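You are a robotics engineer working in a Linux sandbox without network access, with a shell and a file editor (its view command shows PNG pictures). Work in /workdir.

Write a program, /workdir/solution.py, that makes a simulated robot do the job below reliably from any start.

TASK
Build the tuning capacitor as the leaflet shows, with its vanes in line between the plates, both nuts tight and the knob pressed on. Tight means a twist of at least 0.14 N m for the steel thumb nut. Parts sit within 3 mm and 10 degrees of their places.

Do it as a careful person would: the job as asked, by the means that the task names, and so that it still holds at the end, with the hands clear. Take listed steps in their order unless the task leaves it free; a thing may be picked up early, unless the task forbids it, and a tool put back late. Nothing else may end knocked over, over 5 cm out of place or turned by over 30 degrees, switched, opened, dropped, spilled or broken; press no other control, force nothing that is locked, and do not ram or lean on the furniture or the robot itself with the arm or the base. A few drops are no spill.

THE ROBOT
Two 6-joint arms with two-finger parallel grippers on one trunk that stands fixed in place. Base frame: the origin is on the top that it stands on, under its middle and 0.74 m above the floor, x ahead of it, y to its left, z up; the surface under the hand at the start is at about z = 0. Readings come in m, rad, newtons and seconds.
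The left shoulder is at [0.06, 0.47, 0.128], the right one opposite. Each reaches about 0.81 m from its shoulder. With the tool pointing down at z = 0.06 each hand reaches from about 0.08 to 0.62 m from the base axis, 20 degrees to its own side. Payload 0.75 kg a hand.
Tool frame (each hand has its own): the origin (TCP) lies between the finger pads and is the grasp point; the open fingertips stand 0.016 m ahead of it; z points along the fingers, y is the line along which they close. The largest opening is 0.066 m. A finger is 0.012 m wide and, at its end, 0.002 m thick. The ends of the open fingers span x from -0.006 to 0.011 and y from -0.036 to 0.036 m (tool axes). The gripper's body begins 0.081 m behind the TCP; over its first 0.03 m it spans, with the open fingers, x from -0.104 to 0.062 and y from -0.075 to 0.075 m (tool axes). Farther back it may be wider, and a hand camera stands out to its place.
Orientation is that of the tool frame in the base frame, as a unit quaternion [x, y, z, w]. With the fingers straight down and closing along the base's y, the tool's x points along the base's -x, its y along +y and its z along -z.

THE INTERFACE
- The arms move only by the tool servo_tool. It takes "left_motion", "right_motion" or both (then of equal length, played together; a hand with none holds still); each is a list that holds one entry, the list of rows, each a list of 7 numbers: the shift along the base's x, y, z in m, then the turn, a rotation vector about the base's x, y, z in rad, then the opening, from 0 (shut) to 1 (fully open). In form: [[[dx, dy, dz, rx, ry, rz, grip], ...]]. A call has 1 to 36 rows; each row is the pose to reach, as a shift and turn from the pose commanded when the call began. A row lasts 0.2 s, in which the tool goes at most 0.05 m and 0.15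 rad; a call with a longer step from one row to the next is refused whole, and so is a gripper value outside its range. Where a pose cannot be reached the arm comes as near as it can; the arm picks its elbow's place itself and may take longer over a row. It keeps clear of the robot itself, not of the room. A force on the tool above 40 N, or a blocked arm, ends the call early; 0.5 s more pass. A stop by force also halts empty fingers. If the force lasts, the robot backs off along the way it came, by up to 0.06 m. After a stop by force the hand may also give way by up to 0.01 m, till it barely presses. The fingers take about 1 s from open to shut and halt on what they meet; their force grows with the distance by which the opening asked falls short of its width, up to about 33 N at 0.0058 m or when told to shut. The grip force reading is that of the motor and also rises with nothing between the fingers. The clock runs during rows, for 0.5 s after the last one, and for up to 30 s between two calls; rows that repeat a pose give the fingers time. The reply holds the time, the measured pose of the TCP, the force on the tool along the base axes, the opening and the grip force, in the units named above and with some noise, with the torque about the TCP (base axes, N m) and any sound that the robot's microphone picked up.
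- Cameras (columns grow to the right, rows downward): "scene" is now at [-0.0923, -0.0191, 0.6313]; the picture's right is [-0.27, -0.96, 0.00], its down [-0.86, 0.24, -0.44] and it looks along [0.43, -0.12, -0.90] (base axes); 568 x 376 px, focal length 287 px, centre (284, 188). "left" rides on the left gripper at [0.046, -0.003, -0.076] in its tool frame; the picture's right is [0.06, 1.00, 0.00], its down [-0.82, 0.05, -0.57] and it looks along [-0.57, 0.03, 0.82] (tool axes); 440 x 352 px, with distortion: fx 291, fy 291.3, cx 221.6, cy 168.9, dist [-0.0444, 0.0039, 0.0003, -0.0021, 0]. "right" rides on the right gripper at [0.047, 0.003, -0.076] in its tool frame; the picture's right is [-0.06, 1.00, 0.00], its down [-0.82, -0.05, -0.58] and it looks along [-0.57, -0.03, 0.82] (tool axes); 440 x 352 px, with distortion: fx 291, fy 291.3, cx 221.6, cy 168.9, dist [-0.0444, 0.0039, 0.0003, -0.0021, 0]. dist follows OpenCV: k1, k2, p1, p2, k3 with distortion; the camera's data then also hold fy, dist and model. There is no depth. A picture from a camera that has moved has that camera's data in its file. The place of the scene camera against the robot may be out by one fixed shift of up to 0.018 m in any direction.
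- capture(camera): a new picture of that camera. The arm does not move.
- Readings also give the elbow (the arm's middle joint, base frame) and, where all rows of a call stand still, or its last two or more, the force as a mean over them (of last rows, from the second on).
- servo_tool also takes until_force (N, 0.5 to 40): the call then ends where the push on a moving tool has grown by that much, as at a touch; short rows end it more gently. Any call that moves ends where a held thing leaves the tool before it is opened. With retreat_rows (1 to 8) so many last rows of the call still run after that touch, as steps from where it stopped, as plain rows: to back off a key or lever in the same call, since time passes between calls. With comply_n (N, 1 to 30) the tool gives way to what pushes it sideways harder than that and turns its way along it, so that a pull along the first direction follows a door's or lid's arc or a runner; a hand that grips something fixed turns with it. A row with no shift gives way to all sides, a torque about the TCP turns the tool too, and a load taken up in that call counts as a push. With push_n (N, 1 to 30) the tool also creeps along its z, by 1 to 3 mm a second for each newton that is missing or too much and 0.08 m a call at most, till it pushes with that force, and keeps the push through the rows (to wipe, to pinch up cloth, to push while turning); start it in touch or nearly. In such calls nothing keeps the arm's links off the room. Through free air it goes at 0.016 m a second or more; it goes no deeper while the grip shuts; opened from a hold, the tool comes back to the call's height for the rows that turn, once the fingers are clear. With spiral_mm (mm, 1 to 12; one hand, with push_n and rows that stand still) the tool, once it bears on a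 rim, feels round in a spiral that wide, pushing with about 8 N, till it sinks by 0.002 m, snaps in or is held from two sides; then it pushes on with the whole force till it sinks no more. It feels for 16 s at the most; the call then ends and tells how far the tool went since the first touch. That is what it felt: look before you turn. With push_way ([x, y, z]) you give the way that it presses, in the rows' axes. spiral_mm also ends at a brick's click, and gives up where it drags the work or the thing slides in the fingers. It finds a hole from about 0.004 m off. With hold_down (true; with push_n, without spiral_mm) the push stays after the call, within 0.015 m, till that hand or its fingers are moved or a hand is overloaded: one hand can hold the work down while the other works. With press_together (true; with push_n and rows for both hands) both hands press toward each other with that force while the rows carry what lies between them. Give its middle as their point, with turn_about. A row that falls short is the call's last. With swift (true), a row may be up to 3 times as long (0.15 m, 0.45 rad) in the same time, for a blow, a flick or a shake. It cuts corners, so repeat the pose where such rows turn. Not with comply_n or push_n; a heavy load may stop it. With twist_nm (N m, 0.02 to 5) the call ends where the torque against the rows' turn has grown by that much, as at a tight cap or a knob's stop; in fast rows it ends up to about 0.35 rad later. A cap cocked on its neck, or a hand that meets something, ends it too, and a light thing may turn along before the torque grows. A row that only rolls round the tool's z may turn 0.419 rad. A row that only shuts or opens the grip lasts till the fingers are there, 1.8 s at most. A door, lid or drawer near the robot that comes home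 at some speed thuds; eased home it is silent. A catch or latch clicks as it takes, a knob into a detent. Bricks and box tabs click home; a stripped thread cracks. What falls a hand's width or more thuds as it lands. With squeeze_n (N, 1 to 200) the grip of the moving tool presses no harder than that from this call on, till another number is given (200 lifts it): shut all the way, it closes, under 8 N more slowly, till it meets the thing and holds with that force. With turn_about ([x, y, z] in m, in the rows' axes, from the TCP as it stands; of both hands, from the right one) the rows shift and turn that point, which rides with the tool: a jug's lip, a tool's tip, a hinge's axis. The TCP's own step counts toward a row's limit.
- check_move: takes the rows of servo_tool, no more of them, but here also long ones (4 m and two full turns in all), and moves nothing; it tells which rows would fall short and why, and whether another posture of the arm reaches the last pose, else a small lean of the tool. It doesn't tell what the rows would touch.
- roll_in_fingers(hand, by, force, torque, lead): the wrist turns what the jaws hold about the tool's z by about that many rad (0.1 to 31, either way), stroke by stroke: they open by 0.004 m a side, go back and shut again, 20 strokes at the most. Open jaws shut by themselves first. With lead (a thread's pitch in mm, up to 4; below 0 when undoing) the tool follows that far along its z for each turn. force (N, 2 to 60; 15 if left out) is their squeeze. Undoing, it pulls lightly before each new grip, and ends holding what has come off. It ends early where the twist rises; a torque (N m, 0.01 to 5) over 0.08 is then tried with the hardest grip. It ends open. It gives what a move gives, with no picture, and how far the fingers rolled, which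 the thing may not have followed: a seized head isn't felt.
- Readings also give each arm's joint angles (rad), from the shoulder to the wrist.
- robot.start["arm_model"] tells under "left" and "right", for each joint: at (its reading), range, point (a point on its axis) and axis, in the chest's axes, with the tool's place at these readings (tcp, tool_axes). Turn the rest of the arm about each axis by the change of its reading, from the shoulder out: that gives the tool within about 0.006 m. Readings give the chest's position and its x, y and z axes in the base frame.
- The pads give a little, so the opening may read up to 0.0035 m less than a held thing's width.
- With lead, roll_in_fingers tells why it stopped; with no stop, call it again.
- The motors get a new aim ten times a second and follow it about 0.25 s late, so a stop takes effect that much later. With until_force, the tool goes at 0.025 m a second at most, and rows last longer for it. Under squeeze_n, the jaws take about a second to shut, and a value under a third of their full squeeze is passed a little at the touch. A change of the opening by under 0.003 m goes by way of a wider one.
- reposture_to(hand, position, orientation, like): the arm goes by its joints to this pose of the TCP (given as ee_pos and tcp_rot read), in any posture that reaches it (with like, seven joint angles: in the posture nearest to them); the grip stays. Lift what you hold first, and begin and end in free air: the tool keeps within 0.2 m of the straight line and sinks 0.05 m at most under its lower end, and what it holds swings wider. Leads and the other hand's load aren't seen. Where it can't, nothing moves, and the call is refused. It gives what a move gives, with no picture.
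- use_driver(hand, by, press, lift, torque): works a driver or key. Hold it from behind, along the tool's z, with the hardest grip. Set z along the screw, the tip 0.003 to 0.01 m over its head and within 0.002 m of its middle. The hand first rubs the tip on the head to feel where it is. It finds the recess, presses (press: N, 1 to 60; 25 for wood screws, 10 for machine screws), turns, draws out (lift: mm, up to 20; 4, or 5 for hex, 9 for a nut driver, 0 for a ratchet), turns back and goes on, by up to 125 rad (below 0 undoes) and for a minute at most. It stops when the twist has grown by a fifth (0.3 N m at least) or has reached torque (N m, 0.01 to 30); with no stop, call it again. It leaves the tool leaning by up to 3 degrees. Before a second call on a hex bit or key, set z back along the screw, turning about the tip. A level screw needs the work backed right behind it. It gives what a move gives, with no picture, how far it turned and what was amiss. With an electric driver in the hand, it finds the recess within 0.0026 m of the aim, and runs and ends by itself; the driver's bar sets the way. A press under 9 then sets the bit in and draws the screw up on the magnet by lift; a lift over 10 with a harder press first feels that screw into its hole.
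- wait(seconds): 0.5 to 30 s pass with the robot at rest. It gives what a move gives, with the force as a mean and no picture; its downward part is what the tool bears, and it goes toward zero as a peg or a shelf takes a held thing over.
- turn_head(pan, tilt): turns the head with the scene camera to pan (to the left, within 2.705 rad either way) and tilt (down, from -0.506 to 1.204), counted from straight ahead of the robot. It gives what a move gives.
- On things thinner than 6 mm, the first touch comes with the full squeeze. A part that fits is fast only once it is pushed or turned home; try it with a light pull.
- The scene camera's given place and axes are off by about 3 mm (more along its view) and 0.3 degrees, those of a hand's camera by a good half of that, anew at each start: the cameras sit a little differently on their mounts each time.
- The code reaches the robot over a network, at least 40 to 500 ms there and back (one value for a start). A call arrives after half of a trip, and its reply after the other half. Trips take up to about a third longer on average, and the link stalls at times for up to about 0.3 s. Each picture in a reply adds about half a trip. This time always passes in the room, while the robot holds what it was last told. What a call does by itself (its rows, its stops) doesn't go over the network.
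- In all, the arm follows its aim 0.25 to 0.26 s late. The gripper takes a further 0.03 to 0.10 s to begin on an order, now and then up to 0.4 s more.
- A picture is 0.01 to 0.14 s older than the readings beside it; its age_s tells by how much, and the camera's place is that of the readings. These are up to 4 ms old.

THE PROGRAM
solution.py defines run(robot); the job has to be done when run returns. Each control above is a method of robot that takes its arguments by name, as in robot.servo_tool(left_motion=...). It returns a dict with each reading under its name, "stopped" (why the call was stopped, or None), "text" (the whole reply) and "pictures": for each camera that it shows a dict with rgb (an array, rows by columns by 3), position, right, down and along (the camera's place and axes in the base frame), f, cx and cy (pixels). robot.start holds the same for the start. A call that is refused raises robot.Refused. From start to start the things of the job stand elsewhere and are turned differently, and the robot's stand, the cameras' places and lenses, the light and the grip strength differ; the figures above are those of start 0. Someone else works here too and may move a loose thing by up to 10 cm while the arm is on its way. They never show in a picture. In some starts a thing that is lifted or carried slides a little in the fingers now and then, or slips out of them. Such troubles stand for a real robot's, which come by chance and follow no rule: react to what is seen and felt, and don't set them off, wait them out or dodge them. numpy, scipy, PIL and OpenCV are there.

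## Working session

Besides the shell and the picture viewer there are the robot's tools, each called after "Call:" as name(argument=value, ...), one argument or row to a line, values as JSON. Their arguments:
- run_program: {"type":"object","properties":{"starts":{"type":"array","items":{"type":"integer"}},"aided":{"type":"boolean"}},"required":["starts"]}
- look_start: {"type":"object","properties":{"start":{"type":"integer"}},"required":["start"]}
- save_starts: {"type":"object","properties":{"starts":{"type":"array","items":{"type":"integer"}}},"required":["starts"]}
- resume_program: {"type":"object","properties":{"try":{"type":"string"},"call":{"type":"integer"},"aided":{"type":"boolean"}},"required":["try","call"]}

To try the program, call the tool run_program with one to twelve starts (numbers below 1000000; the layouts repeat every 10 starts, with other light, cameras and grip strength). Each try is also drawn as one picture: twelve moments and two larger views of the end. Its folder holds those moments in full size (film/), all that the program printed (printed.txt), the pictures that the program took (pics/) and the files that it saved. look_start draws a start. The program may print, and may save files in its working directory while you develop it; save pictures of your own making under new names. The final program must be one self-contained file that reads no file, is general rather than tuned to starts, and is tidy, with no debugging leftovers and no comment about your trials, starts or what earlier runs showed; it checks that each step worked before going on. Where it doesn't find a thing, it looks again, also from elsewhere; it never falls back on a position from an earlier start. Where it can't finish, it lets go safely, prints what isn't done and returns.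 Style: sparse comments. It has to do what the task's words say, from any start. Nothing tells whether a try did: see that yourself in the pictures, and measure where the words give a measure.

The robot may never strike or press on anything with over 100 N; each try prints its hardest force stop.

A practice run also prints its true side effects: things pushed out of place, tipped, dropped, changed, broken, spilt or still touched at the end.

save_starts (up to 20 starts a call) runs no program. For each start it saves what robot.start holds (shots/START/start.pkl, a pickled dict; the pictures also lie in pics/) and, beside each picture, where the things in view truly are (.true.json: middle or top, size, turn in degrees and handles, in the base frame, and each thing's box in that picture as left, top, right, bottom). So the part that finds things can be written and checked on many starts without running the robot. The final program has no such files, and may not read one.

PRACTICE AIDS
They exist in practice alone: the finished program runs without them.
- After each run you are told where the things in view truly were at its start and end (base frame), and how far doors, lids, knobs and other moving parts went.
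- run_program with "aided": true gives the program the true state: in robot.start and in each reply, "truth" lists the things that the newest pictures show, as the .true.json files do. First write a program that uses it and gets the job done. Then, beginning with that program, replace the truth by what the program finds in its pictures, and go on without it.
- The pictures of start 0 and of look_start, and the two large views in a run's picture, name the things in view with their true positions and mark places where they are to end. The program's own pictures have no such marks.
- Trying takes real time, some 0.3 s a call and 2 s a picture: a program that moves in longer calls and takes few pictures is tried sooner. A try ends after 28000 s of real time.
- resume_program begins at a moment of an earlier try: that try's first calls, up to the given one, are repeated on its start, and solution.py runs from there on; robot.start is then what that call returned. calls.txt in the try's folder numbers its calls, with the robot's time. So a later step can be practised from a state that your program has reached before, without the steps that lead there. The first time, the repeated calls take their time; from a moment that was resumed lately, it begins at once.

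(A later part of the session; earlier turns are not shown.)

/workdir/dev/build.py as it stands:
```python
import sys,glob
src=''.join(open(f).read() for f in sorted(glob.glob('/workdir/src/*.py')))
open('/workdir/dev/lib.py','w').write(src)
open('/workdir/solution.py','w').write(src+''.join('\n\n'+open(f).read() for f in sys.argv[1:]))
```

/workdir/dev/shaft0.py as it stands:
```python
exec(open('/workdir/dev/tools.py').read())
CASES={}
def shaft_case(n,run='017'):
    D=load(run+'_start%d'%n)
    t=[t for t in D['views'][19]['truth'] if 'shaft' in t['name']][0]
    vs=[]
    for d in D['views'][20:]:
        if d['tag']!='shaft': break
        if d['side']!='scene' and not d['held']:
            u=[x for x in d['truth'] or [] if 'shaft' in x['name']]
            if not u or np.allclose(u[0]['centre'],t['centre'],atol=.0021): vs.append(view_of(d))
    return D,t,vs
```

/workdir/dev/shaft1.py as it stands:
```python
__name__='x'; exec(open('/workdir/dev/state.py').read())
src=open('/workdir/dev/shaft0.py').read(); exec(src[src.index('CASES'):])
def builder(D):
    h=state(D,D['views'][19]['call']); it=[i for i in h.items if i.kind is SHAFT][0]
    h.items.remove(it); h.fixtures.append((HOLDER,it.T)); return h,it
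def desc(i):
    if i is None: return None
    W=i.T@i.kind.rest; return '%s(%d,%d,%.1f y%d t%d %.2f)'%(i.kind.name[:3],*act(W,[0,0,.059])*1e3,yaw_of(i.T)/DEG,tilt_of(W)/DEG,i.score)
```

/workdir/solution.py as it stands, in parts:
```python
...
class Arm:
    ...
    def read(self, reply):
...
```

```bash
cd /workdir; cat dev/drop.py dev/t_shaft.py dev/hooks.py; cat /tmp/s12.py; cat dev/dry.py | head -60
```

```text
INJ = dict(done=set(), rng=np.random.default_rng(int(abs(time.time() * 1e6)) % 2**31))
@_hook(Handler, 'grasp')
def _(f, self, arm, item, grip):
    r = f(self, arm, item, grip)
    key = DEV['step']
    if r and key in INJ['steps'] and key not in INJ['done']:
        INJ['done'].add(key); rng = INJ['rng']
        d = rng.normal(0, 1, 2) * INJ['aside']; T = shift(*d) @ arm.tool() @ spin(rng.normal() * INJ['aside'] * 8)
        if INJ['aside'] and self.possible(arm, T): self.go(arm, T)
        say('NOTE INJECT drop', item.kind.name, (arm.tool() @ arm.held.T)[:3, 3] * 1e3)
        arm.jaws(min(.066, arm.width + .02)); arm.jaws(0)
        self.go(arm, arm.tool())
    return r
def pick_only(h, seat, step):
    DEV['tag'] = seat.kind.name; DEV['step'] = step; say('STEP', step, seat.kind.name)
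    for _ in range(4):
        arm = h.arms[1]
        try: h.pick(seat); print('PICKED', seat.kind.name); h.unload(); return
        except Trouble as t: print(t); arm = next((o for o in h.arms if o.held), arm)
        last = arm.tool()[:2, 3]; h.unload(); h.survey(); h.seek(seat.kind, last)
def drive(robot, plan):
    robot = _wrap_robot(robot)
    h = Builder(robot)
    try:
        try: h.prepare(); plan(h); print('PLAN DONE')
        except Exception: traceback.print_exc(file=sys.stdout)
        h.withdraw(); h.survey()
    except Exception: traceback.print_exc(file=sys.stdout)
    finally: dump(); print('real', time.time() - DEV['T0'], 'cpu', time.process_time()); print('-' * 1500)
def install_next(h):
    h.install(h.todo[0]); h.todo.pop(0)
    h.items = [item for item in h.items if any(item.kind.upright is later.kind for later in h.todo)]
_seek = Finder.seek
def _limited(self, *a):
    DEV['seeks'] = DEV.get('seeks', {}); n = DEV['seeks'][DEV['step']] = DEV['seeks'].get(DEV['step'], 0) + 1
    if n > 4: raise Stuck('dev: too many seeks')
    return _seek(self, *a)
Finder.seek = _limited
def run(robot):
    INJ.update(steps={0}, aside=INJ['rng'].choice([0, 0, .004, .02]))
    print('aside', INJ['aside'])
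    drive(robot, install_next)
import pickle, time, sys, traceback
DEV = dict(views=[], moves=[], T0=time.time(), calls=0, t=0, marks=[])
np.set_printoptions(precision=2, suppress=True, linewidth=200)
def say(*a): print('[%d %ds]' % (DEV['calls'], DEV['t']), *a)
def _wrap_robot(robot):
    class W:
        Refused = robot.Refused
        start = robot.start
        def __getattr__(self, name):
            f = getattr(robot, name)
            def g(**kw):
                DEV['calls'] += 1
                r = f(**kw)
                DEV['t'] = r.get('t', DEV.get('t'))
                if r.get('truth'): DEV['truth'] = r['truth']
                if name not in ('capture', 'check_move'): DEV.setdefault('raw', []).append(dict(call=DEV['calls'], name=name, kw=kw, tag=DEV.get('tag'), r={k: v for k, v in r.items() if k not in ('pictures', 'text', 'truth')}))
                extra = [l for l in r['text'].split('\n') if any(w in l for w in ('sound', 'heard', 'click', 'thud', 'crack'))]
                if r.get('stopped') or extra: say('!!', name, r.get('stopped'), extra)
                if name == 'check_move' and 'short' in r['text']: say('check', r['text'][:110])
                if name == 'capture' and kw['camera'] == 'scene': DEV['scene_truth'] = r.get('truth')
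                return r
            return g
    return W()
def _keep(v, arm):
    v.rec = dict(png=cv2.imencode('.png', v.rgb)[1], f=v.f, c=v.c, dist=v.dist, T=v.T, call=DEV['calls'], tag=DEV.get('tag'), fits=[], side='scene', hand=None, id=len(DEV['views']), truth=DEV.get('truth'))
    if arm: v.rec.update(q=v.q, side=arm.side, width=v.width, hand=arm.hand, balance=arm.balance, held=arm.held and (arm.held.kind.name, arm.held.T))
    DEV['views'].append(v.rec); DEV['view'] = v
def _hook(cls, name):
    def deco(g):
        f = getattr(cls, name)
        setattr(cls, name, lambda self, *a, **k: g(f, self, *a, **k))
    return deco
def _mark(view, label, model, T, score):
    if hasattr(view, 'rec'):
        E = shown_edges(model, T); uv, _, ok = across(view, T, E)
        view.rec['fits'].append(dict(label=label, T=T, score=score, uv=np.float32(uv[ok])))
def _it(i): return '%s(%d,%d,%d,%.2f)' % (i.kind.name, *i.T[:3, 3] * 1e3, i.score)
@_hook(Arm, 'look')
def _(f, self):
    v = f(self); _keep(v, self)
    return v
@_hook(Finder, 'overview')
def _(f, self):
    v = f(self); _keep(v, None)
    if self.eye is not None: v.rec['T'] = self.eye
    return v
@_hook(Finder, 'scene')
def _(f, self):
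    foot = self.foot; v = f(self); say('scene v%d' % v.rec['id'], '' if foot is self.foot else 'NOTE foot re-found, moved %s' % (log6(inv(foot) @ self.foot) * 1e3)); return v
@_hook(Finder, 'find_furniture')
def _(f, self, view):
    f(self, view); view.rec['T'] = view.T; say('board', log6(self.board) * 1e3, 'foot', log6(self.foot) * 1e3, 'leaflet', [T[:3, 3] * 1e3 for s, T in self.fixtures[3:]])
@_hook(Arm, 'follow')
def _(f, self, path, *a, **kw):
    q0, aim0 = self.q, self.aim
    r = f(self, path, *a, **kw)
    F = np.array(self.reply[self.side + '_wrist_force'])
    if len(path):
        miss = gap(self.tool(path[-1]), self.tool())
        DEV['moves'].append(dict(side=self.side, q0=q0, aim0=aim0, path=np.array(path), q=self.q, aim=self.aim, miss=miss, F=F, call=DEV['calls'], tag=DEV.get('tag'), kw=kw))
        if kw.get('contact') or np.abs(miss[:3]).max() > .005: say('   move z %.1f miss' % (self.tool()[2, 3] * 1e3), miss * 1e3, 'F', F)
    else: say('   jaws %.1f' % (self.width * 1e3), 'force', self.reply[self.side + '_gripper_force'])
    return r
@_hook(Arm, 'settle')
def _(f, self, goal, points, *a, **k):
    n = DEV['calls']; f(self, goal, points, *a, **k)
    say('   settle n=%d miss %.2f dz %.1f' % (DEV['calls'] - n, self.miss(goal, points) * 1e3, (self.tool()[2, 3] - goal[2, 3]) * 1e3))
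@_hook(Arm, 'bear')
def _(f, self, force):
    r = f(self, force); say('   bear %d z %.1f' % (force, self.tool()[2, 3] * 1e3), 'F', np.array(self.reply[self.side + '_wrist_force'])); return r
_search = search
def search(*a, **k):
    DEV['found'] = _search(*a, **k); DEV['searches'] = DEV.get('searches', 0) + 1; return DEV['found']
@_hook(Calibration, 'update')
def _(f, self, view, model, *a, **k):
    before = inv(view.arm.camera(view.q)) @ self.foot; foot = self.foot; view.rec.setdefault('cal', []).append(dict(foot=foot, prior=before, P=self.P, errors=view.arm.errors, mount=view.arm.mount))
    r = f(self, view, model, *a, **k); F = DEV['found']; _mark(view, 'foot', model, F.T, F.score); view.rec['T'] = view.T; view.rec['foot'] = self.foot
    by = log6(inv(foot) @ self.foot) * 1e3
    say('  cal v%d' % view.rec['id'], r, '%.2f n%d cost %.1f' % (F.score, F.count, F.cost), 'top moved', (act(inv(before) @ F.T, [0.011, 0, .115]) - [0.011, 0, .115]) * 1e3, 'NOTE foot by %s' % by if DEV.get('tag') and np.abs(by / [1, 1, 1, 15, 15, 15]).max() > 1.2 else '')
    return r
@_hook(Handler, 'refine')
def _(f, self, view, item, *a):
    T0 = item.T; r = f(self, view, item, *a); F = DEV['found']; _mark(view, item.kind.name, item.kind.standing, F.T, F.score)
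    say('  refine v%d' % view.rec['id'], '%.2f n%d' % (F.score, F.count), item.T[:3, 3] * 1e3, 'by', log6(inv(T0) @ item.T) * 1e3)
    return r
@_hook(Finder, 'sighted')
def _(f, self, view, kind, centre, radius):
    r = f(self, view, kind, centre, radius)
    for i in r: _mark(view, i.kind.name, i.kind.standing, inv(view.T) @ i.T, i.score)
    if view.rec['side'] != 'scene': say('  sighted v%d' % view.rec['id'], *map(_it, r))
    return r
@_hook(Finder, 'confirm')
def _(f, self, view, item, eye):
    r = f(self, view, item, eye); F = DEV['found']; _mark(view, item.kind.name, item.kind.standing, F.T, F.score)
    say('  confirm v%d %.2f z %.1f' % (view.rec['id'], F.score, (view.T @ F.T)[2, 3] * 1e3), r and _it(r) + ' tilt %.1f' % (tilt_of(r.T) / DEG), '' if r else 'NOTE unconfirmed'); return r
@_hook(Finder, 'seek')
def _(f, self, kind, place):
    say('NOTE seek', kind.name, place * 1e3); return f(self, kind, place)
@_hook(Handler, 'approach')
def _(f, self, arm, item, grip):
    r, view = f(self, arm, item, grip)
    say('  approach v%d' % DEV['view'].rec['id'], arm.side, item.T[:3, 3] * 1e3, r and (r.kind.name, round(r.score, 2), r.T[:3, 3] * 1e3, round(yaw_of(r.T) / DEG)))
    return r, view
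@_hook(Handler, 'grasp')
def _(f, self, arm, item, grip):
    T = item.T @ grip; say('  grasp', arm.side, _it(item), 'yaw', round(yaw_of(T @ DOWN) / DEG), 'lean', round(lean_of(T) / DEG))
    r = f(self, arm, item, grip)
    if not r: say('NOTE grasp failed')
    return r
@_hook(Handler, 'regard')
def _(f, self, arm, *a, **k):
    T0 = arm.held.T; view = f(self, arm, *a, **k); h = arm.held
    if h:
        free = view.free; view.free = np.ones_like(free); _mark(view, 'held', h.kind.model, arm.hand @ h.T, h.score); view.free = free
        say('  held v%d %.2f w%.1f' % (view.rec['id'], h.score, arm.width * 1e3), 'at', h.T[:3, 3] * 1e3, 'by', gap(T0, h.T) * 1e3, 'in foot', (inv(self.foot) @ arm.tool() @ h.T)[:3, 3] * 1e3)
    return view
@_hook(Finder, 'survey')
def _(f, self, *a, **k):
    f(self, *a, **k); say('survey v%d' % self.plan_view.rec['id'], *map(_it, self.items))
    if DEV.get('scene_truth'): say('truth', *['%s(%d,%d,%d|%d,%d)' % (t['name'].split()[-1], *np.array(t['centre']) * 1e3, t['yaw'], t['tilt']) for t in DEV['scene_truth'] if 'centre' in t and 'yaw' in t])
_fit = fit
def fit(*a, **k):
    r = _fit(*a, **k); DEV.setdefault('fits', []).append((r, a[1])); del DEV['fits'][:-60]; return r
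@_hook(Builder, 'find_on_rods')
def _(f, self, v, seat, place, *a, **k):
    DEV['fits'] = []; r = f(self, v, seat, place, *a, **k)
    F, model = max([x for x in DEV['fits'] if x[1].solids[0][0] is seat.kind.model.solids[0][0]], key=lambda x: x[0].merit)
    _mark(v, 'held', model, F.T, F.score)
    say('  INSPECT v%d %.2f n%d' % (v.rec['id'], F.score, F.count), None if r is None else log6(inv(place) @ r) * 1e3)
    return r
@_hook(Builder, 'vane_angle')
def _(f, self, v):
    DEV['fits'] = []; r = f(self, v)
    F, model = max(DEV['fits'], key=lambda x: x[0].merit); _mark(v, 'held', model, F.T, F.score)
    say('  NOTE VANES v%d %.2f n%d' % (v.rec['id'], F.score, F.count), r and round(r / DEG, 1)); return r
@_hook(Builder, 'hover')
def _(f, self, arm, seat):
    r = f(self, arm, seat); say('  hover', arm.side, 'end %.1f' % (r[1] * 1e3), 'yaw', round(yaw_of(arm.tool() @ DOWN) / DEG), 'q', arm.q); return r
@_hook(Builder, 'tighten')
def _(f, self, arm, friction):
    r = f(self, arm, friction); say('  NOTE tighten', r, 'friction %.3f twist %.3f' % (friction, arm.twist)); return r
@_hook(Builder, 'regrip')
def _(f, self, arm, seat, found):
    say('NOTE regrip', log6(inv(seat.T) @ found) * 1e3); return f(self, arm, seat, found)
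@_hook(Handler, 'relay')
def _(f, self, arm, item, grip, seat):
    say('  RELAY', arm.side, item.kind.name, 'lean', round(lean_of(grip) / DEG)); f(self, arm, item, grip, seat); say('  relayed to', self.items[-1].T[:3, 3] * 1e3)
@_hook(Arm, 'roll')
def _(f, self, angle, *a, **k):
    r = f(self, angle, *a, **k); say('   roll %.2f -> q6 %.3f aim %.3f' % (angle, self.q[5], self.aim[5]), 'M', np.array(self.reply[self.side + '_torque']), 'F', np.array(self.reply[self.side + '_wrist_force']), 'w %.1f' % (self.width * 1e3), self.tool()[:3, 3] * 1e3); return r
_KINDS = {k.name: k for k in Finder.KINDS + list(LYING.values())}
def checkpoint(h, **extra):
    it = lambda i: i and (i.kind.name, i.T, i.cov, i.score, getattr(i, 'origin', None))
    arms = [dict({k: v for k, v in a.__dict__.items() if k not in ('robot', 'reply', 'held', 'chain')}, chain=a.chain.__dict__, held=it(a.held)) for a in h.arms]
    st = dict(arms=arms, foot=h.foot, P=h.calibration.P, board=h.board, eye=h.eye, failed=h.failed, todo=len(h.todo), plan=h.plan_view.rec['id'], planT=h.plan_view.T, extra=extra,
              fixtures=[('holder' if s is HOLDER else 'leaflet', T) for s, T in h.fixtures[3:]], **{k: [it(i) for i in getattr(h, k)] for k in ('items', 'built', 'homes', 'misses')})
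    DEV.setdefault('states', {})[DEV['calls']] = st; say('CHECKPOINT', DEV['calls'])
def restore(robot, st):
    h = Builder.__new__(Builder); h.robot = robot; h.arms = []
    def it(r):
        if not r: return None
        i = Item(_KINDS[r[0]], r[1], r[2], r[3]); i.origin = r[4]; return i
    for d in st['arms']:
        a = Arm.__new__(Arm); a.__dict__.update(d); a.robot = robot; a.chain = Chain.__new__(Chain); a.chain.__dict__.update(d['chain']); a.held = it(d['held']); h.arms.append(a)
    h.calibration = Calibration(h.arms, st['foot']); h.calibration.P = st['P']; h.board, h.eye, h.failed = st['board'], st['eye'], list(st['failed'])
    for k in ('items', 'built', 'homes', 'misses'): setattr(h, k, [it(r) for r in st[k]])
    h.fixtures = MAST.at(np.eye(4)) + [(HOLDER if n == 'holder' else LEAFLET.model.solids[0][0], T) for n, T in st['fixtures']]; h.todo = seats()[20 - st['todo']:]
    d, T = st['plan_rec'], st['planT']
    h.plan_view = View(dict(rgb=cv2.imdecode(d['png'], 1), f=d['f'][0], fy=d['f'][1], cx=d['c'][0] + .5, cy=d['c'][1] + .5, dist=d['dist'], right=T[:3, 0], down=T[:3, 1], along=T[:3, 2], position=T[:3, 3])); _keep(h.plan_view, None)
    for a in h.arms: a.read(robot.start) if a.side + '_joint angles' in robot.start else None
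    return h, st['extra']
@_hook(Builder, 'install')
def _(f, self, seat):
    DEV['tag'] = seat.kind.name; DEV['step'] = 20 - len(self.todo); say('STEP', DEV['step'], seat.kind.name); checkpoint(self); return f(self, seat)
@_hook(Builder, 'line_up')
def _(f, self, arm, seat):
    DEV['tag'] = 'line up'; say('STEP 20 line'); checkpoint(self); return f(self, arm, seat)
def dump(**extra):
    DEV.update(extra)
    pickle.dump({k: v for k, v in DEV.items() if k not in ('view', 'found', 'fits')}, open('log.pkl', 'wb'))
exec(open('/workdir/dev/shaft1.py').read())
for a in sys.argv[1:]:
    run,n=a.split('_'); D,t,vs=shaft_case(int(n),run); h,it=builder(D); out='%s %s t%d:'%(a,np.int32(np.array(t['centre'])*1e3),t['tilt'])
    seen=[]; g=lambda xy: BOARD.height*(h.beyond_board(xy)<0)
    for v in vs[:5]:
        v.hide_solids(h.assembly()+[(s,T) for s,T in h.fixtures if s is not HOLDER],2)
        if not v.sees(v.project(np.array(t['centre']))): continue
        r=h.match_shaft([v],np.array(t['centre'][:2])+[-.03,.02],0.11); out+=' v%d'%v.id+desc(r)[3:]
        if not seen: cv2.imwrite('/tmp/f_%s.png'%a,np.hstack([v.rgb[...,::-1],np.uint8(255*ShaftShape([v],g).maps[0])[...,None].repeat(3,2)]))
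        seen.append((v,r))
    if len(seen)>1:
        (p,i),(q,_)=sorted(seen,key=lambda s:-s[1].score)[:2]; out+='\n    C '+desc(h.match_shaft([p,q],i.T[:2,3],.03))
    print(out)
# planning-only dry run: ideal arms, vision answers from truth
exec(open('/workdir/dev/tools.py').read())
import json,time
N=int(sys.argv[1]); st=pickle.load(open('shots/%d/start.pkl'%N,'rb'))
things=json.load(open('shots/%d/pics/000_scene.true.json'%N))['things']
class R:
    start=st
    class Refused(Exception): pass
    def capture(s,camera): return st
    def turn_head(s,**k): pass
TIME=[0]; WORST=[0]
def follow(self,path,grip=None,rest=0,contact=False,**o):
    if grip is not None: self.width=grip
    self.push=5
    for q in path: WORST[0]=max(WORST[0],self.swing(q))
    if len(path): self.q=self.aim=path[-1]
    TIME[0]+=0.2*(len(path)+rest+1)+0.9
    return True
Arm.follow=follow; Arm.can=lambda s,p:True
def jaws(self,w,**o):
    self.width=w if w else CUR[0].width-1.5e-3; TIME[0]+=2
Arm.jaws=jaws
def look(self):
    v=View(st['pictures'][self.side]); v.arm,v.width,v.q=self,self.width,self.q; v.T=self.camera(); v.img[:]=100; TIME[0]+=.6
    for hull in Fingers(self.width).hulls(): v.hide(act(self.hand,hull),3)
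    return v
Arm.look=look
def roll(self,angle,*a,**k):
    stop='twist_nm' in k and np.random.rand()<.3; self.q=self.q+[0,0,0,0,0,angle*self.chain.handed*(.5 if stop else 1)]; self.twist=.05 if 'twist_nm' in k else .4; return not stop
Arm.roll=roll; Arm.bear=lambda s,f:True
h=Builder(R()); CUR=[None]
rgb,f,c,dist,T,foot,board=pickle.load(open('/tmp/plans.pkl','rb'))[N]
h.calibration=Calibration(h.arms,foot)
v=View(dict(rgb=rgb,f=f[0],fy=f[1],cx=c[0]+.5,cy=c[1]+.5,dist=dist,right=T[:3,0],down=T[:3,1],along=T[:3,2],position=T[:3,3])); h.plan_view=v; h.eye=v.T
h.find_furniture(v); h.survey(v); off=shift(*(foot[:2,3]-[.191,-.064]))
search=lambda view,model,prior,cov,*a,**k: Fit(prior,cov,.9,60,0)
fit=search
Calibration.update=lambda self,view,model,**k: (search(view,model,inv(view.T)@self.foot,np.eye(6)),True)[1]
C=spread(1,1,1,1); L=h.items
things+=json.load(open('shots/%d/pics/000_scene.true.json'%(N+10)))['things']
for t in things:
    if 'sleeve' in t['name']:
        x,y,z=t['centre']; T=off@shift(x,y,.009*(z>.012))@spin(t['yaw']*DEG+np.pi/2)
        i=min((i for i in L if i.kind.upright is SLEEVE),key=lambda i:apart(i.T,T))
        if apart(i.T,T)<.02:
            i.T=T
            if t['tilt']>45: i.kind=LYING[SLEEVE]
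for i in L:
    if i.kind in (PLATE,END_PLATE): i.T=shift(*i.T[:2,3],.019)@spin(yaw_of(i.T))
h.items=L; h.homes=[Item(i.kind,i.T) for i in L]
_ap=Handler.approach
def ap(self,arm,item,grip):
    Finder.sighted=lambda s,v,k,c,r:[item]
    return _ap(self,arm,item,grip)
Handler.approach=ap
Finder.survey=lambda s,v=None: print('   SURVEY')
Finder.seek=lambda s,k,p: print('   SEEK')
_g=Handler.grasp
def g(self,arm,item,grip):
    T=item.T@grip; print('   grasp',arm.side,item.kind.name,item.T[:3,3]*1e3,'lean',round(lean_of(T)/DEG),'q',arm.joints(T),'clear %.1f'%(1e3*self.room(item).clearance(T,self.opening(item.kind)))); return _g(self,arm,item,grip)
```

```bash
cd /workdir; python3 dev/build.py; cat /tmp/s10.py; echo ------; cat /tmp/s11.py; echo -----; cat dev/state.py dev/shaft1.py
```

```text
exec(open('/workdir/dev/shaft1.py').read())
D=load('017_start28'); h,it=builder(D); S=h.todo[0]; h.make_way=lambda arm:None
for dip in (3.4,15):
  print('dip',dip)
  for yaw in range(-180,180,20):
    u=np.array([np.cos(yaw*DEG),np.sin(yaw*DEG)]); row=''
    for xy in [it.T[:2,3]+u*.06, it.T[:2,3]+u*.03+u[::-1]*[.025,-.025], it.T[:2,3]-u*.07,(.26,-.21),(.3,-.26)]:
        sh=ShaftShape([],lambda p:BOARD.height*(h.beyond_board(p)<0)); o=sh.axes(*np.array([*xy,yaw*DEG,dip*DEG])[:,None])[0][0]
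        T=shift(*o)@spin(yaw*DEG)@pitch(np.pi/2+dip*DEG)@shift(z=-.066)@inv(FALLEN_SHAFT.rest); item=Item(FALLEN_SHAFT,T)
        r=h.plan(item,S,h.arms); g=h.grips(item,h.arms,h.room(item))
        row+='%8s'%('%s%d'%(r[0].side[0],round(lean_of(r[1])/DEG)) if r else 'relay' if g else '-')
    print('%5d'%yaw,row)
------
exec(open('/workdir/dev/shaft1.py').read())
import time
for n in map(int,sys.argv[1:]):
    D=load('017_start%d'%n); h,it=builder(D); S=h.todo[0]; h.make_way=lambda arm:None
    h.plan_view=view_of(D['views'][19]); h.set_down=lambda arm,tool:None
    yaw=(-130,130,10,170,-50)[n%5]; u=np.array([np.cos(yaw*DEG),np.sin(yaw*DEG)]); xy=it.T[:2,3]+u*.07
    item=Item(FALLEN_SHAFT,shift(*xy,.009)@spin(yaw*DEG)); t0=time.time()
    r=h.plan_relay(item,h.arms)
    if not r: print(n,'no grip'); continue
    arm,grip=r; arm.held=Item(FALLEN_SHAFT,inv(grip))
    try: h.relay(arm,item,grip,S); m=h.items[-1]; p=h.plan(m,S,h.arms); print(n,arm.side,round(lean_of(grip)/DEG),desc(m),p[0].side,round(lean_of(p[1])/DEG),'%.0fs'%(time.time()-t0))
    except Trouble as t: print(n,t,'%.0fs'%(time.time()-t0)); continue
    v=h.plan_view; im=draw(v,m.kind.model,inv(v.T)@m.T,2); c=(v.project([.22,-.12,0])*2).astype(int); cv2.imwrite('/tmp/r%d.png'%n,im[c[1]-170:c[1]+170,c[0]-250:c[0]+250,::-1])
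-----
exec(open('/workdir/dev/tools.py').read())
src=open('/workdir/dev/hooks.py').read()
exec(src[src.index('_KINDS ='):src.index("@_hook(Builder, 'install')")])
_keep=lambda *a:None
DEV={}
class R:
    start={}
    Refused=Exception
    def check_move(self,**k): return dict(text='')
def state(D,call):
    c=max(k for k in D['states'] if k<=call); st=D['states'][c]
    if 'plan_rec' not in st: st['plan_rec']=D['views'][st['plan']]
    st.setdefault('extra',{})
    return restore(R(),st)[0]
if __name__=='__main__':
    D=load('018_start37'); h=state(D,609); v=view_of(D['views'][182])
    item=Item(SLEEVE,shift(.2305,-.4406,0)); h.items=[i for i in h.items if not i.matches(item,.02)]+[item]
    room=h.room(item); arm=h.arms[1]; arm.q=D['views'][182]['q']
    for cost,a,grip in sorted(h.grips(item,[arm],room,v),key=lambda o:o[0])[:16]:
        T=item.T@grip; print('%.2f'%cost,round(yaw_of(T@DOWN)/DEG),round(lean_of(T)/DEG),'%.2f'%h.clutter(v,item,T), len(h.put_poses(a,h.todo[0],inv(grip),room)))
__name__='x'; exec(open('/workdir/dev/state.py').read())
src=open('/workdir/dev/shaft0.py').read(); exec(src[src.index('CASES'):])
def builder(D):
    h=state(D,D['views'][19]['call']); it=[i for i in h.items if i.kind is SHAFT][0]
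    h.items.remove(it); h.fixtures.append((HOLDER,it.T)); return h,it
def desc(i):
    if i is None: return None
    W=i.T@i.kind.rest; return '%s(%d,%d,%.1f y%d t%d %.2f)'%(i.kind.name[:3],*act(W,[0,0,.059])*1e3,yaw_of(i.T)/DEG,tilt_of(W)/DEG,i.score)
```

```bash
cd /workdir; python3 dev/build.py dev/hooks.py dev/drop.py dev/t_shaft.py; python3 -c "import ast;ast.parse(open('solution.py').read())"
```

```text
(no output)
```

Call:
run_program(
  starts=[20,21,22,23,24,25,26,27,28,29],
  aided=true,
)

```text
start 20: the program ran to its end; ended at 573 s after 202 calls; force stops 0; side effects: none; picture: runs/020_start20/film.png
truly, at the start (base frame, m): square shaft middle [0.329, -0.192, 0.068], turned -90.0 degrees; fixed plate middle [0.099, 0.144, 0.02], turned -90.0 degrees; brass sleeve middle [0.373, -0.145, 0.016], turned 88.0 degrees; brass sleeve middle [0.197, -0.206, 0.016], turned 6.0 degrees; fixed plate middle [0.179, 0.144, 0.02], turned -90.0 degrees; brass sleeve middle [0.238, 0.047, 0.016], turned -110.0 degrees; brass sleeve middle [0.04, -0.229, 0.007], turned -177.0 degrees; fixed plate middle [0.259, 0.144, 0.02], turned -90.0 degrees; brass sleeve middle [0.291, 0.027, 0.016], turned 149.0 degrees; brass sleeve middle [0.131, -0.217, 0.016], turned -119.0 degrees; fixed plate middle [0.339, 0.144, 0.02], turned -90.0 degrees; brass sleeve middle [0.23, -0.394, 0.007], turned -46.0 degrees; brass sleeve middle [-0.002, -0.282, 0.007], turned -113.0 degrees; copper vane middle [0.109, -0.302, 0.017], turned -90.0 degrees; copper vane middle [0.197, -0.302, 0.017], turned -90.0 degrees; copper vane middle [0.285, -0.302, 0.017], turned -90.0 degrees
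truly, at the end (base frame, m): square shaft middle [0.174, -0.064, 0.074], turned 89.0 degrees; fixed plate middle [0.099, 0.144, 0.02], turned -90.0 degrees; brass sleeve middle [0.373, -0.145, 0.016], turned 88.0 degrees; brass sleeve middle [0.197, -0.206, 0.016], turned 6.0 degrees; fixed plate middle [0.179, 0.144, 0.02], turned -90.0 degrees; brass sleeve middle [0.238, 0.047, 0.016], turned -110.0 degrees; brass sleeve middle [0.04, -0.229, 0.007], turned -177.0 degrees; fixed plate middle [0.259, 0.144, 0.02], turned -90.0 degrees; brass sleeve middle [0.291, 0.027, 0.016], turned 149.0 degrees; brass sleeve middle [0.131, -0.217, 0.016], turned -119.0 degrees; fixed plate middle [0.339, 0.144, 0.02], turned -90.0 degrees; brass sleeve middle [0.23, -0.394, 0.007], turned -46.0 degrees; brass sleeve middle [-0.002, -0.282, 0.007], turned -113.0 degrees; copper vane middle [0.109, -0.302, 0.017], turned -90.0 degrees; copper vane middle [0.197, -0.302, 0.017], turned -90.0 degrees; copper vane middle [0.285, -0.302, 0.017], turned -90.0 degrees
6s]   INSPECT v53 0.85 n108 [ -0.11  -0.02   0.09  -0.38  12.48 -20.07]
PLAN DONE
[202 571s] scene v54 
[202 571s] survey v54 plate(96,139,24,1.00) plate(254,138,23,1.00) plate(174,138,25,1.00) plate(335,138,21,1.00) end plate(334,-68,19,1.00) vane(92,-305,8,1.00) vane(180,-305,8,1.00) vane(268,-306,9,1.00) knob(98,-122,9,0.96) sleeve(376,-150,9,0.90) sleeve(294,23,9,0.90) sleeve(231,-398,0,0.90) sleeve(242,43,9,0.90) sleeve(200,-209,9,0.90) sleeve(133,-220,9,0.90) sleeve(42,-231,0,0.90) sleeve(0,-284,0,0.90) nut(98,-57,8,1.00) nut(99,2,8,1.00)
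[202 571s] truth shaft(174,-64,74|89,0) plate(99,144,20|-90,0) sleeve(373,-145,16|88,0) sleeve(197,-206,16|6,0) plate(179,144,20|-90,0) sleeve(238,47,16|-110,0) sleeve(40,-229,7|-177,0) plate(259,144,20|-90,0) sleeve(291,27,16|149,0) sleeve(131,-217,16|-119,0) plate(339,144,20|-90,0) sleeve(230,-394,7|-46,0) sleeve(-2,-282,7|-113,0) vane(109,-302,17|-90,0) vane(197,-302,17|-90,0) vane(285,-302,17|-90,0)
real 1142.780089378357 cpu 246.577774132
------------------------------------------------------------------------------------------------------------------------------------------------------------------------------------------------------------------------------------------------------------------------------------------------------------------------------------------------------------------------------------------------------------------------------------------------------------------------------------------------------------------------------------------------------------------------------------------------------------------------------------------------------------------------------------------------------------------------------------------------------------------------------------------------------------------------------------------------------------------------------------------------------------------------------------------------------------------------------------------------------------------------------------------------------------------------------------------------------------------------------------------------------------------------------------------------------------------------------------------------------------------------------------------------------------------------------------------------------------------------------------------------------------------------------------------------------------------------------------------------------------------------------------------------------------

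start 21: the program ran to its end; ended at 205 s after 98 calls; force stops 0; side effects: none; picture: runs/020_start21/film.png
truly, at the start (base frame, m): square shaft middle [0.329, -0.192, 0.068], turned -90.0 degrees; fixed plate middle [0.099, 0.144, 0.02], turned -90.0 degrees; brass sleeve middle [0.305, -0.232, 0.016], turned -112.0 degrees; brass sleeve middle [0.244, -0.384, 0.007], turned 177.0 degrees; fixed plate middle [0.179, 0.144, 0.02], turned -90.0 degrees; brass sleeve middle [0.039, -0.293, 0.007], turned 155.0 degrees; brass sleeve middle [0.103, -0.233, 0.016], turned 119.0 degrees; fixed plate middle [0.259, 0.144, 0.02], turned -90.0 degrees; brass sleeve middle [0.121, -0.196, 0.016], turned -170.0 degrees; brass sleeve middle [0.07, -0.19, 0.016], turned -59.0 degrees; fixed plate middle [0.339, 0.144, 0.02], turned -90.0 degrees; brass sleeve middle [0.394, -0.326, 0.006], turned -83.0 degrees; brass sleeve middle [0.36, -0.163, 0.016], turned 39.0 degrees; copper vane middle [0.109, -0.302, 0.017], turned -90.0 degrees; copper vane middle [0.197, -0.302, 0.017], turned -90.0 degrees; copper vane middle [0.285, -0.302, 0.017], turned -90.0 degrees
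truly, at the end (base frame, m): square shaft middle [0.174, -0.064, 0.074], turned -1.0 degrees; fixed plate middle [0.099, 0.144, 0.02], turned -90.0 degrees; brass sleeve middle [0.305, -0.232, 0.016], turned -112.0 degrees; brass sleeve middle [0.244, -0.384, 0.007], turned 177.0 degrees; fixed plate middle [0.179, 0.144, 0.02], turned -90.0 degrees; brass sleeve middle [0.039, -0.293, 0.007], turned 155.0 degrees; brass sleeve middle [0.103, -0.233, 0.016], turned 119.0 degrees; fixed plate middle [0.259, 0.144, 0.02], turned -90.0 degrees; brass sleeve middle [0.121, -0.196, 0.016], turned -170.0 degrees; brass sleeve middle [0.07, -0.19, 0.016], turned -59.0 degrees; fixed plate middle [0.339, 0.144, 0.02], turned -90.0 degrees; brass sleeve middle [0.394, -0.326, 0.006], turned -83.0 degrees; brass sleeve middle [0.36, -0.163, 0.016], turned 39.0 degrees; copper vane middle [0.109, -0.302, 0.017], turned -90.0 degrees; copper vane middle [0.197, -0.302, 0.017], turned -90.0 degrees; copper vane middle [0.285, -0.302, 0.017], turned -90.0 degrees
ECT v30 0.90 n108 [ -0.01  -0.08   0.08 -11.94   2.28 -24.93]
PLAN DONE
[98 205s] scene v31 
[98 205s] survey v31 plate(98,141,25,1.00) plate(177,141,25,1.00) plate(257,141,23,1.00) plate(337,141,22,1.00) end plate(337,-65,19,1.00) vane(97,-302,8,1.00) vane(184,-302,9,1.00) vane(272,-302,9,1.00) knob(102,-120,8,0.98) sleeve(398,-326,0,0.90) sleeve(366,-164,9,0.90) sleeve(311,-233,9,0.90) sleeve(250,-384,0,0.90) sleeve(127,-197,9,0.90) sleeve(109,-233,9,0.90) sleeve(76,-191,9,0.90) sleeve(45,-294,0,0.90) nut(102,-55,8,1.00) nut(102,5,8,1.00)
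[98 205s] truth shaft(174,-64,74|-1,0) plate(99,144,20|-90,0) sleeve(305,-232,16|-112,0) sleeve(244,-384,7|177,0) plate(179,144,20|-90,0) sleeve(39,-293,7|155,0) sleeve(103,-233,16|119,0) plate(259,144,20|-90,0) sleeve(121,-196,16|-170,0) sleeve(70,-190,16|-59,0) plate(339,144,20|-90,0) sleeve(394,-326,6|-83,90) sleeve(360,-163,16|39,0) vane(109,-302,17|-90,0) vane(197,-302,17|-90,0) vane(285,-302,17|-90,0)
real 596.8470122814178 cpu 110.912161522
------------------------------------------------------------------------------------------------------------------------------------------------------------------------------------------------------------------------------------------------------------------------------------------------------------------------------------------------------------------------------------------------------------------------------------------------------------------------------------------------------------------------------------------------------------------------------------------------------------------------------------------------------------------------------------------------------------------------------------------------------------------------------------------------------------------------------------------------------------------------------------------------------------------------------------------------------------------------------------------------------------------------------------------------------------------------------------------------------------------------------------------------------------------------------------------------------------------------------------------------------------------------------------------------------------------------------------------------------------------------------------------------------------------------------------------------------------------------------------------------------------------------------------------------------------

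start 22: the program ran to its end; ended at 213 s after 99 calls; force stops 0; side effects: none; picture: runs/020_start22/film.png
truly, at the start (base frame, m): square shaft middle [0.329, -0.192, 0.068], turned -90.0 degrees; fixed plate middle [0.099, 0.144, 0.02], turned -90.0 degrees; brass sleeve middle [0.045, -0.208, 0.007], turned -85.0 degrees; brass sleeve middle [0.025, -0.252, 0.007], turned 171.0 degrees; fixed plate middle [0.179, 0.144, 0.02], turned -90.0 degrees; brass sleeve middle [-0.018, -0.205, 0.007], turned -175.0 degrees; brass sleeve middle [0.045, -0.287, 0.007], turned 61.0 degrees; fixed plate middle [0.259, 0.144, 0.02], turned -90.0 degrees; brass sleeve middle [0.087, -0.167, 0.016], turned -137.0 degrees; brass sleeve middle [0.293, 0.028, 0.016], turned -16.0 degrees; fixed plate middle [0.339, 0.144, 0.02], turned -90.0 degrees; brass sleeve middle [-0.037, -0.294, 0.007], turned 71.0 degrees; brass sleeve middle [0.351, -0.331, 0.016], turned 120.0 degrees; copper vane middle [0.109, -0.302, 0.017], turned -90.0 degrees; copper vane middle [0.197, -0.302, 0.017], turned -90.0 degrees; copper vane middle [0.285, -0.302, 0.017], turned -90.0 degrees
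truly, at the end (base frame, m): square shaft middle [0.174, -0.064, 0.074], turned 180.0 degrees; fixed plate middle [0.099, 0.144, 0.02], turned -90.0 degrees; brass sleeve middle [0.045, -0.208, 0.007], turned -85.0 degrees; brass sleeve middle [0.025, -0.252, 0.007], turned 171.0 degrees; fixed plate middle [0.179, 0.144, 0.02], turned -90.0 degrees; brass sleeve middle [-0.018, -0.205, 0.007], turned -175.0 degrees; brass sleeve middle [0.045, -0.287, 0.007], turned 61.0 degrees; fixed plate middle [0.259, 0.144, 0.02], turned -90.0 degrees; brass sleeve middle [0.087, -0.167, 0.016], turned -137.0 degrees; brass sleeve middle [0.293, 0.028, 0.016], turned -16.0 degrees; fixed plate middle [0.339, 0.144, 0.02], turned -90.0 degrees; brass sleeve middle [-0.037, -0.294, 0.007], turned 71.0 degrees; brass sleeve middle [0.351, -0.331, 0.016], turned 120.0 degrees; copper vane middle [0.109, -0.302, 0.017], turned -90.0 degrees; copper vane middle [0.197, -0.302, 0.017], turned -90.0 degrees; copper vane middle [0.285, -0.302, 0.017], turned -90.0 degrees
2] 
[97 207s]   INSPECT v30 0.86 n108 [-0.09  0.1  -0.11 14.12 -1.71  9.87]
PLAN DONE
[99 212s] scene v31 
[99 212s] survey v31 plate(96,138,26,1.00) plate(176,138,24,1.00) plate(256,138,22,1.00) plate(336,137,22,1.00) end plate(335,-69,19,0.99) vane(92,-306,9,1.00) vane(180,-307,9,1.00) vane(267,-307,8,1.00) knob(98,-123,9,0.99) sleeve(352,-337,9,0.90) sleeve(299,22,9,0.90) sleeve(90,-172,9,0.90) sleeve(47,-292,0,0.90) sleeve(47,-213,0,0.90) sleeve(26,-256,0,0.90) sleeve(-15,-208,0,0.90) sleeve(-35,-298,0,0.90) nut(94,-46,8,1.00) nut(99,1,8,1.00)
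[99 212s] truth shaft(174,-64,74|180,0) plate(99,144,20|-90,0) sleeve(45,-208,7|-85,0) sleeve(25,-252,7|171,0) plate(179,144,20|-90,0) sleeve(-18,-205,7|-175,0) sleeve(45,-287,7|61,0) plate(259,144,20|-90,0) sleeve(87,-167,16|-137,0) sleeve(293,28,16|-16,0) plate(339,144,20|-90,0) sleeve(-37,-294,7|71,0) sleeve(351,-331,16|120,0) vane(109,-302,17|-90,0) vane(197,-302,17|-90,0) vane(285,-302,17|-90,0)
real 478.6562330722809 cpu 102.403284621
------------------------------------------------------------------------------------------------------------------------------------------------------------------------------------------------------------------------------------------------------------------------------------------------------------------------------------------------------------------------------------------------------------------------------------------------------------------------------------------------------------------------------------------------------------------------------------------------------------------------------------------------------------------------------------------------------------------------------------------------------------------------------------------------------------------------------------------------------------------------------------------------------------------------------------------------------------------------------------------------------------------------------------------------------------------------------------------------------------------------------------------------------------------------------------------------------------------------------------------------------------------------------------------------------------------------------------------------------------------------------------------------------------------------------------------------------------------------------------------------------------------------------------------------------------

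start 23: the program ran to its end; ended at 357 s after 124 calls; force stops 0; side effects: none; picture: runs/020_start23/film.png
truly, at the start (base frame, m): square shaft middle [0.329, -0.192, 0.068], turned -90.0 degrees; fixed plate middle [0.099, 0.144, 0.02], turned -90.0 degrees; fixed plate middle [0.179, 0.144, 0.02], turned -90.0 degrees; brass sleeve middle [0.372, -0.155, 0.016], turned 138.0 degrees; fixed plate middle [0.259, 0.144, 0.02], turned -90.0 degrees; fixed plate middle [0.339, 0.144, 0.02], turned -90.0 degrees; brass sleeve middle [0.378, -0.249, 0.016], turned 103.0 degrees; copper vane middle [0.109, -0.302, 0.017], turned -90.0 degrees; copper vane middle [0.197, -0.302, 0.017], turned -90.0 degrees; copper vane middle [0.285, -0.302, 0.017], turned -90.0 degrees; white end plate middle [0.322, -0.064, 0.022], turned -90.0 degrees; steel thumb nut middle [0.104, -0.006, 0.016], turned 177.0 degrees; steel thumb nut middle [0.095, -0.054, 0.016], turned -90.0 degrees; tuning knob middle [0.095, -0.119, 0.021], turned -90.0 degrees; orange t-shirt middle [0.278, 0.398, 0.051], its own corners (two of the hem, then the upper outer ends) [[0.279, 0.484, 0.001], [0.25, 0.446, 0.002], [0.187, 0.32, 0.001], [0.207, 0.464, 0.001]], the middle of its top edge [0.241, 0.344, 0.077], 11% lying open; green t-shirt middle [0.329, -0.518, 0.042], its own corners (two of the hem, then the upper outer ends) [[0.293, -0.397, 0.002], [0.195, -0.551, 0.011], [0.266, -0.576, 0.011], [0.343, -0.464, 0.001]], the middle of its top edge [0.277, -0.623, 0.008], 12% lying open
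truly, at the end (base frame, m): square shaft middle [0.234, -0.236, 0.016], turned -9.0 degrees; fixed plate middle [0.099, 0.144, 0.02], turned -90.0 degrees; brass sleeve middle [0.171, 0.042, 0.016], turned -89.0 degrees; brass sleeve middle [0.237, -0.384, 0.007], turned -133.0 degrees; fixed plate middle [0.179, 0.144, 0.02], turned -90.0 degrees; fixed plate middle [0.259, 0.144, 0.02], turned -90.0 degrees; brass sleeve middle [0.325, -0.221, 0.016], turned -3.0 degrees; brass sleeve middle [0.108, -0.211, 0.016], turned -135.0 degrees; fixed plate middle [0.339, 0.144, 0.02], turned -90.0 degrees; brass sleeve middle [0.016, -0.182, 0.007], turned -66.0 degrees; brass sleeve middle [0.378, -0.249, 0.016], turned 103.0 degrees; copper vane middle [0.109, -0.302, 0.017], turned -90.0 degrees; copper vane middle [0.197, -0.302, 0.017], turned -90.0 degrees; copper vane middle [0.285, -0.302, 0.017], turned -90.0 degrees; white end plate middle [0.322, -0.064, 0.022], turned -90.0 degrees; steel thumb nut middle [0.104, -0.006, 0.016], turned 177.0 degrees
^^^^^^^^^^^^^^^^^^
<run_path>.Stuck: dev: too many seeks
[124 326s] scene v36 
[124 326s] survey v36 plate(96,143,24,1.00) plate(255,142,23,1.00) plate(176,142,24,1.00) plate(336,142,21,1.00) end plate(335,-64,19,1.00) vane(93,-301,9,1.00) vane(269,-302,8,1.00) vane(181,-302,9,0.99) knob(99,-119,8,1.00) sleeve(380,-249,9,0.90) sleeve(375,-156,9,0.90) sleeve(328,-224,9,0.90) sleeve(239,-383,0,0.90) sleeve(176,41,9,0.90) sleeve(109,-210,9,0.90) sleeve(19,-181,0,0.90) sleeve(-25,100,0,0.90) nut(109,-5,8,1.00) nut(99,-53,8,1.00) nut(459,-503,0,0.86)
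[124 326s] truth shaft(234,-236,16|-9,93) plate(99,144,20|-90,0) sleeve(171,42,16|-89,0) sleeve(237,-384,7|-133,0) plate(179,144,20|-90,0) plate(259,144,20|-90,0) sleeve(325,-221,16|-3,0) sleeve(108,-211,16|-135,0) plate(339,144,20|-90,0) sleeve(16,-182,7|-66,0) sleeve(378,-249,16|103,0) vane(109,-302,17|-90,0) vane(197,-302,17|-90,0) vane(285,-302,17|-90,0) plate(322,-64,22|-90,0) nut(104,-6,16|177,0)
real 920.6446900367737 cpu 244.678452328
------------------------------------------------------------------------------------------------------------------------------------------------------------------------------------------------------------------------------------------------------------------------------------------------------------------------------------------------------------------------------------------------------------------------------------------------------------------------------------------------------------------------------------------------------------------------------------------------------------------------------------------------------------------------------------------------------------------------------------------------------------------------------------------------------------------------------------------------------------------------------------------------------------------------------------------------------------------------------------------------------------------------------------------------------------------------------------------------------------------------------------------------------------------------------------------------------------------------------------------------------------------------------------------------------------------------------------------------------------------------------------------------------------------------------------------------------------------------------------------------------------------------------------------------------------

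start 24: the program ran to its end; ended at 334 s after 108 calls; force stops 0; side effects: none; picture: runs/020_start24/film.png
truly, at the start (base frame, m): square shaft middle [0.329, -0.192, 0.068], turned -90.0 degrees; fixed plate middle [0.099, 0.144, 0.02], turned -90.0 degrees; brass sleeve middle [0.187, -0.439, 0.007], turned -146.0 degrees; brass sleeve middle [0.049, -0.219, 0.007], turned -91.0 degrees; fixed plate middle [0.179, 0.144, 0.02], turned -90.0 degrees; brass sleeve middle [0.341, -0.255, 0.016], turned -33.0 degrees; brass sleeve middle [0.357, -0.341, 0.016], turned 109.0 degrees; fixed plate middle [0.259, 0.144, 0.02], turned -90.0 degrees; brass sleeve middle [0.396, -0.307, 0.007], turned 150.0 degrees; brass sleeve middle [0.028, -0.304, 0.007], turned 96.0 degrees; fixed plate middle [0.339, 0.144, 0.02], turned -90.0 degrees; brass sleeve middle [-0.02, -0.124, 0.007], turned -61.0 degrees; brass sleeve middle [0.04, -0.247, 0.007], turned 174.0 degrees; copper vane middle [0.109, -0.302, 0.017], turned -90.0 degrees; copper vane middle [0.197, -0.302, 0.017], turned -90.0 degrees; copper vane middle [0.285, -0.302, 0.017], turned -90.0 degrees
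truly, at the end (base frame, m): square shaft middle [0.387, -0.134, 0.013], turned -26.0 degrees; fixed plate middle [0.099, 0.144, 0.02], turned -90.0 degrees; brass sleeve middle [0.187, -0.439, 0.007], turned -146.0 degrees; brass sleeve middle [0.049, -0.219, 0.007], turned -91.0 degrees; fixed plate middle [0.179, 0.144, 0.02], turned -90.0 degrees; brass sleeve middle [0.341, -0.255, 0.016], turned -33.0 degrees; brass sleeve middle [0.357, -0.341, 0.016], turned 109.0 degrees; fixed plate middle [0.259, 0.144, 0.02], turned -90.0 degrees; brass sleeve middle [0.396, -0.307, 0.007], turned 150.0 degrees; brass sleeve middle [0.028, -0.304, 0.007], turned 96.0 degrees; fixed plate middle [0.339, 0.144, 0.02], turned -90.0 degrees; brass sleeve middle [-0.02, -0.124, 0.007], turned -61.0 degrees; brass sleeve middle [0.04, -0.247, 0.007], turned 174.0 degrees; copper vane middle [0.109, -0.302, 0.017], turned -90.0 degrees; copper vane middle [0.197, -0.302, 0.017], turned -90.0 degrees; copper vane middle [0.285, -0.302, 0.017], turned -90.0 degrees
^^^^^^^^^^^^^^^^^^^^^^^^^^^^^^^^^^
<run_path>.Stuck: dev: too many seeks
[108 304s] scene v34 
[108 304s] survey v34 plate(86,144,24,1.00) plate(165,144,24,1.00) plate(245,143,23,1.00) plate(326,144,19,1.00) end plate(325,-62,19,1.00) vane(84,-300,8,1.00) vane(172,-300,8,1.00) vane(259,-299,8,1.00) knob(89,-117,9,1.00) sleeve(388,-304,0,0.90) sleeve(350,-339,9,0.90) sleeve(334,-253,9,0.90) sleeve(180,-436,0,0.90) sleeve(44,-217,0,0.90) sleeve(34,-245,0,0.90) sleeve(22,-302,0,0.90) sleeve(-23,-124,0,0.90) nut(87,-39,8,1.00) nut(103,17,8,1.00)
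[108 304s] truth shaft(387,-134,13|-26,99) plate(99,144,20|-90,0) sleeve(187,-439,7|-146,0) sleeve(49,-219,7|-91,90) plate(179,144,20|-90,0) sleeve(341,-255,16|-33,0) sleeve(357,-341,16|109,0) plate(259,144,20|-90,0) sleeve(396,-307,7|150,0) sleeve(28,-304,7|96,0) plate(339,144,20|-90,0) sleeve(-20,-124,7|-61,0) sleeve(40,-247,7|174,0) vane(109,-302,17|-90,0) vane(197,-302,17|-90,0) vane(285,-302,17|-90,0)
real 928.5698652267456 cpu 241.883611701
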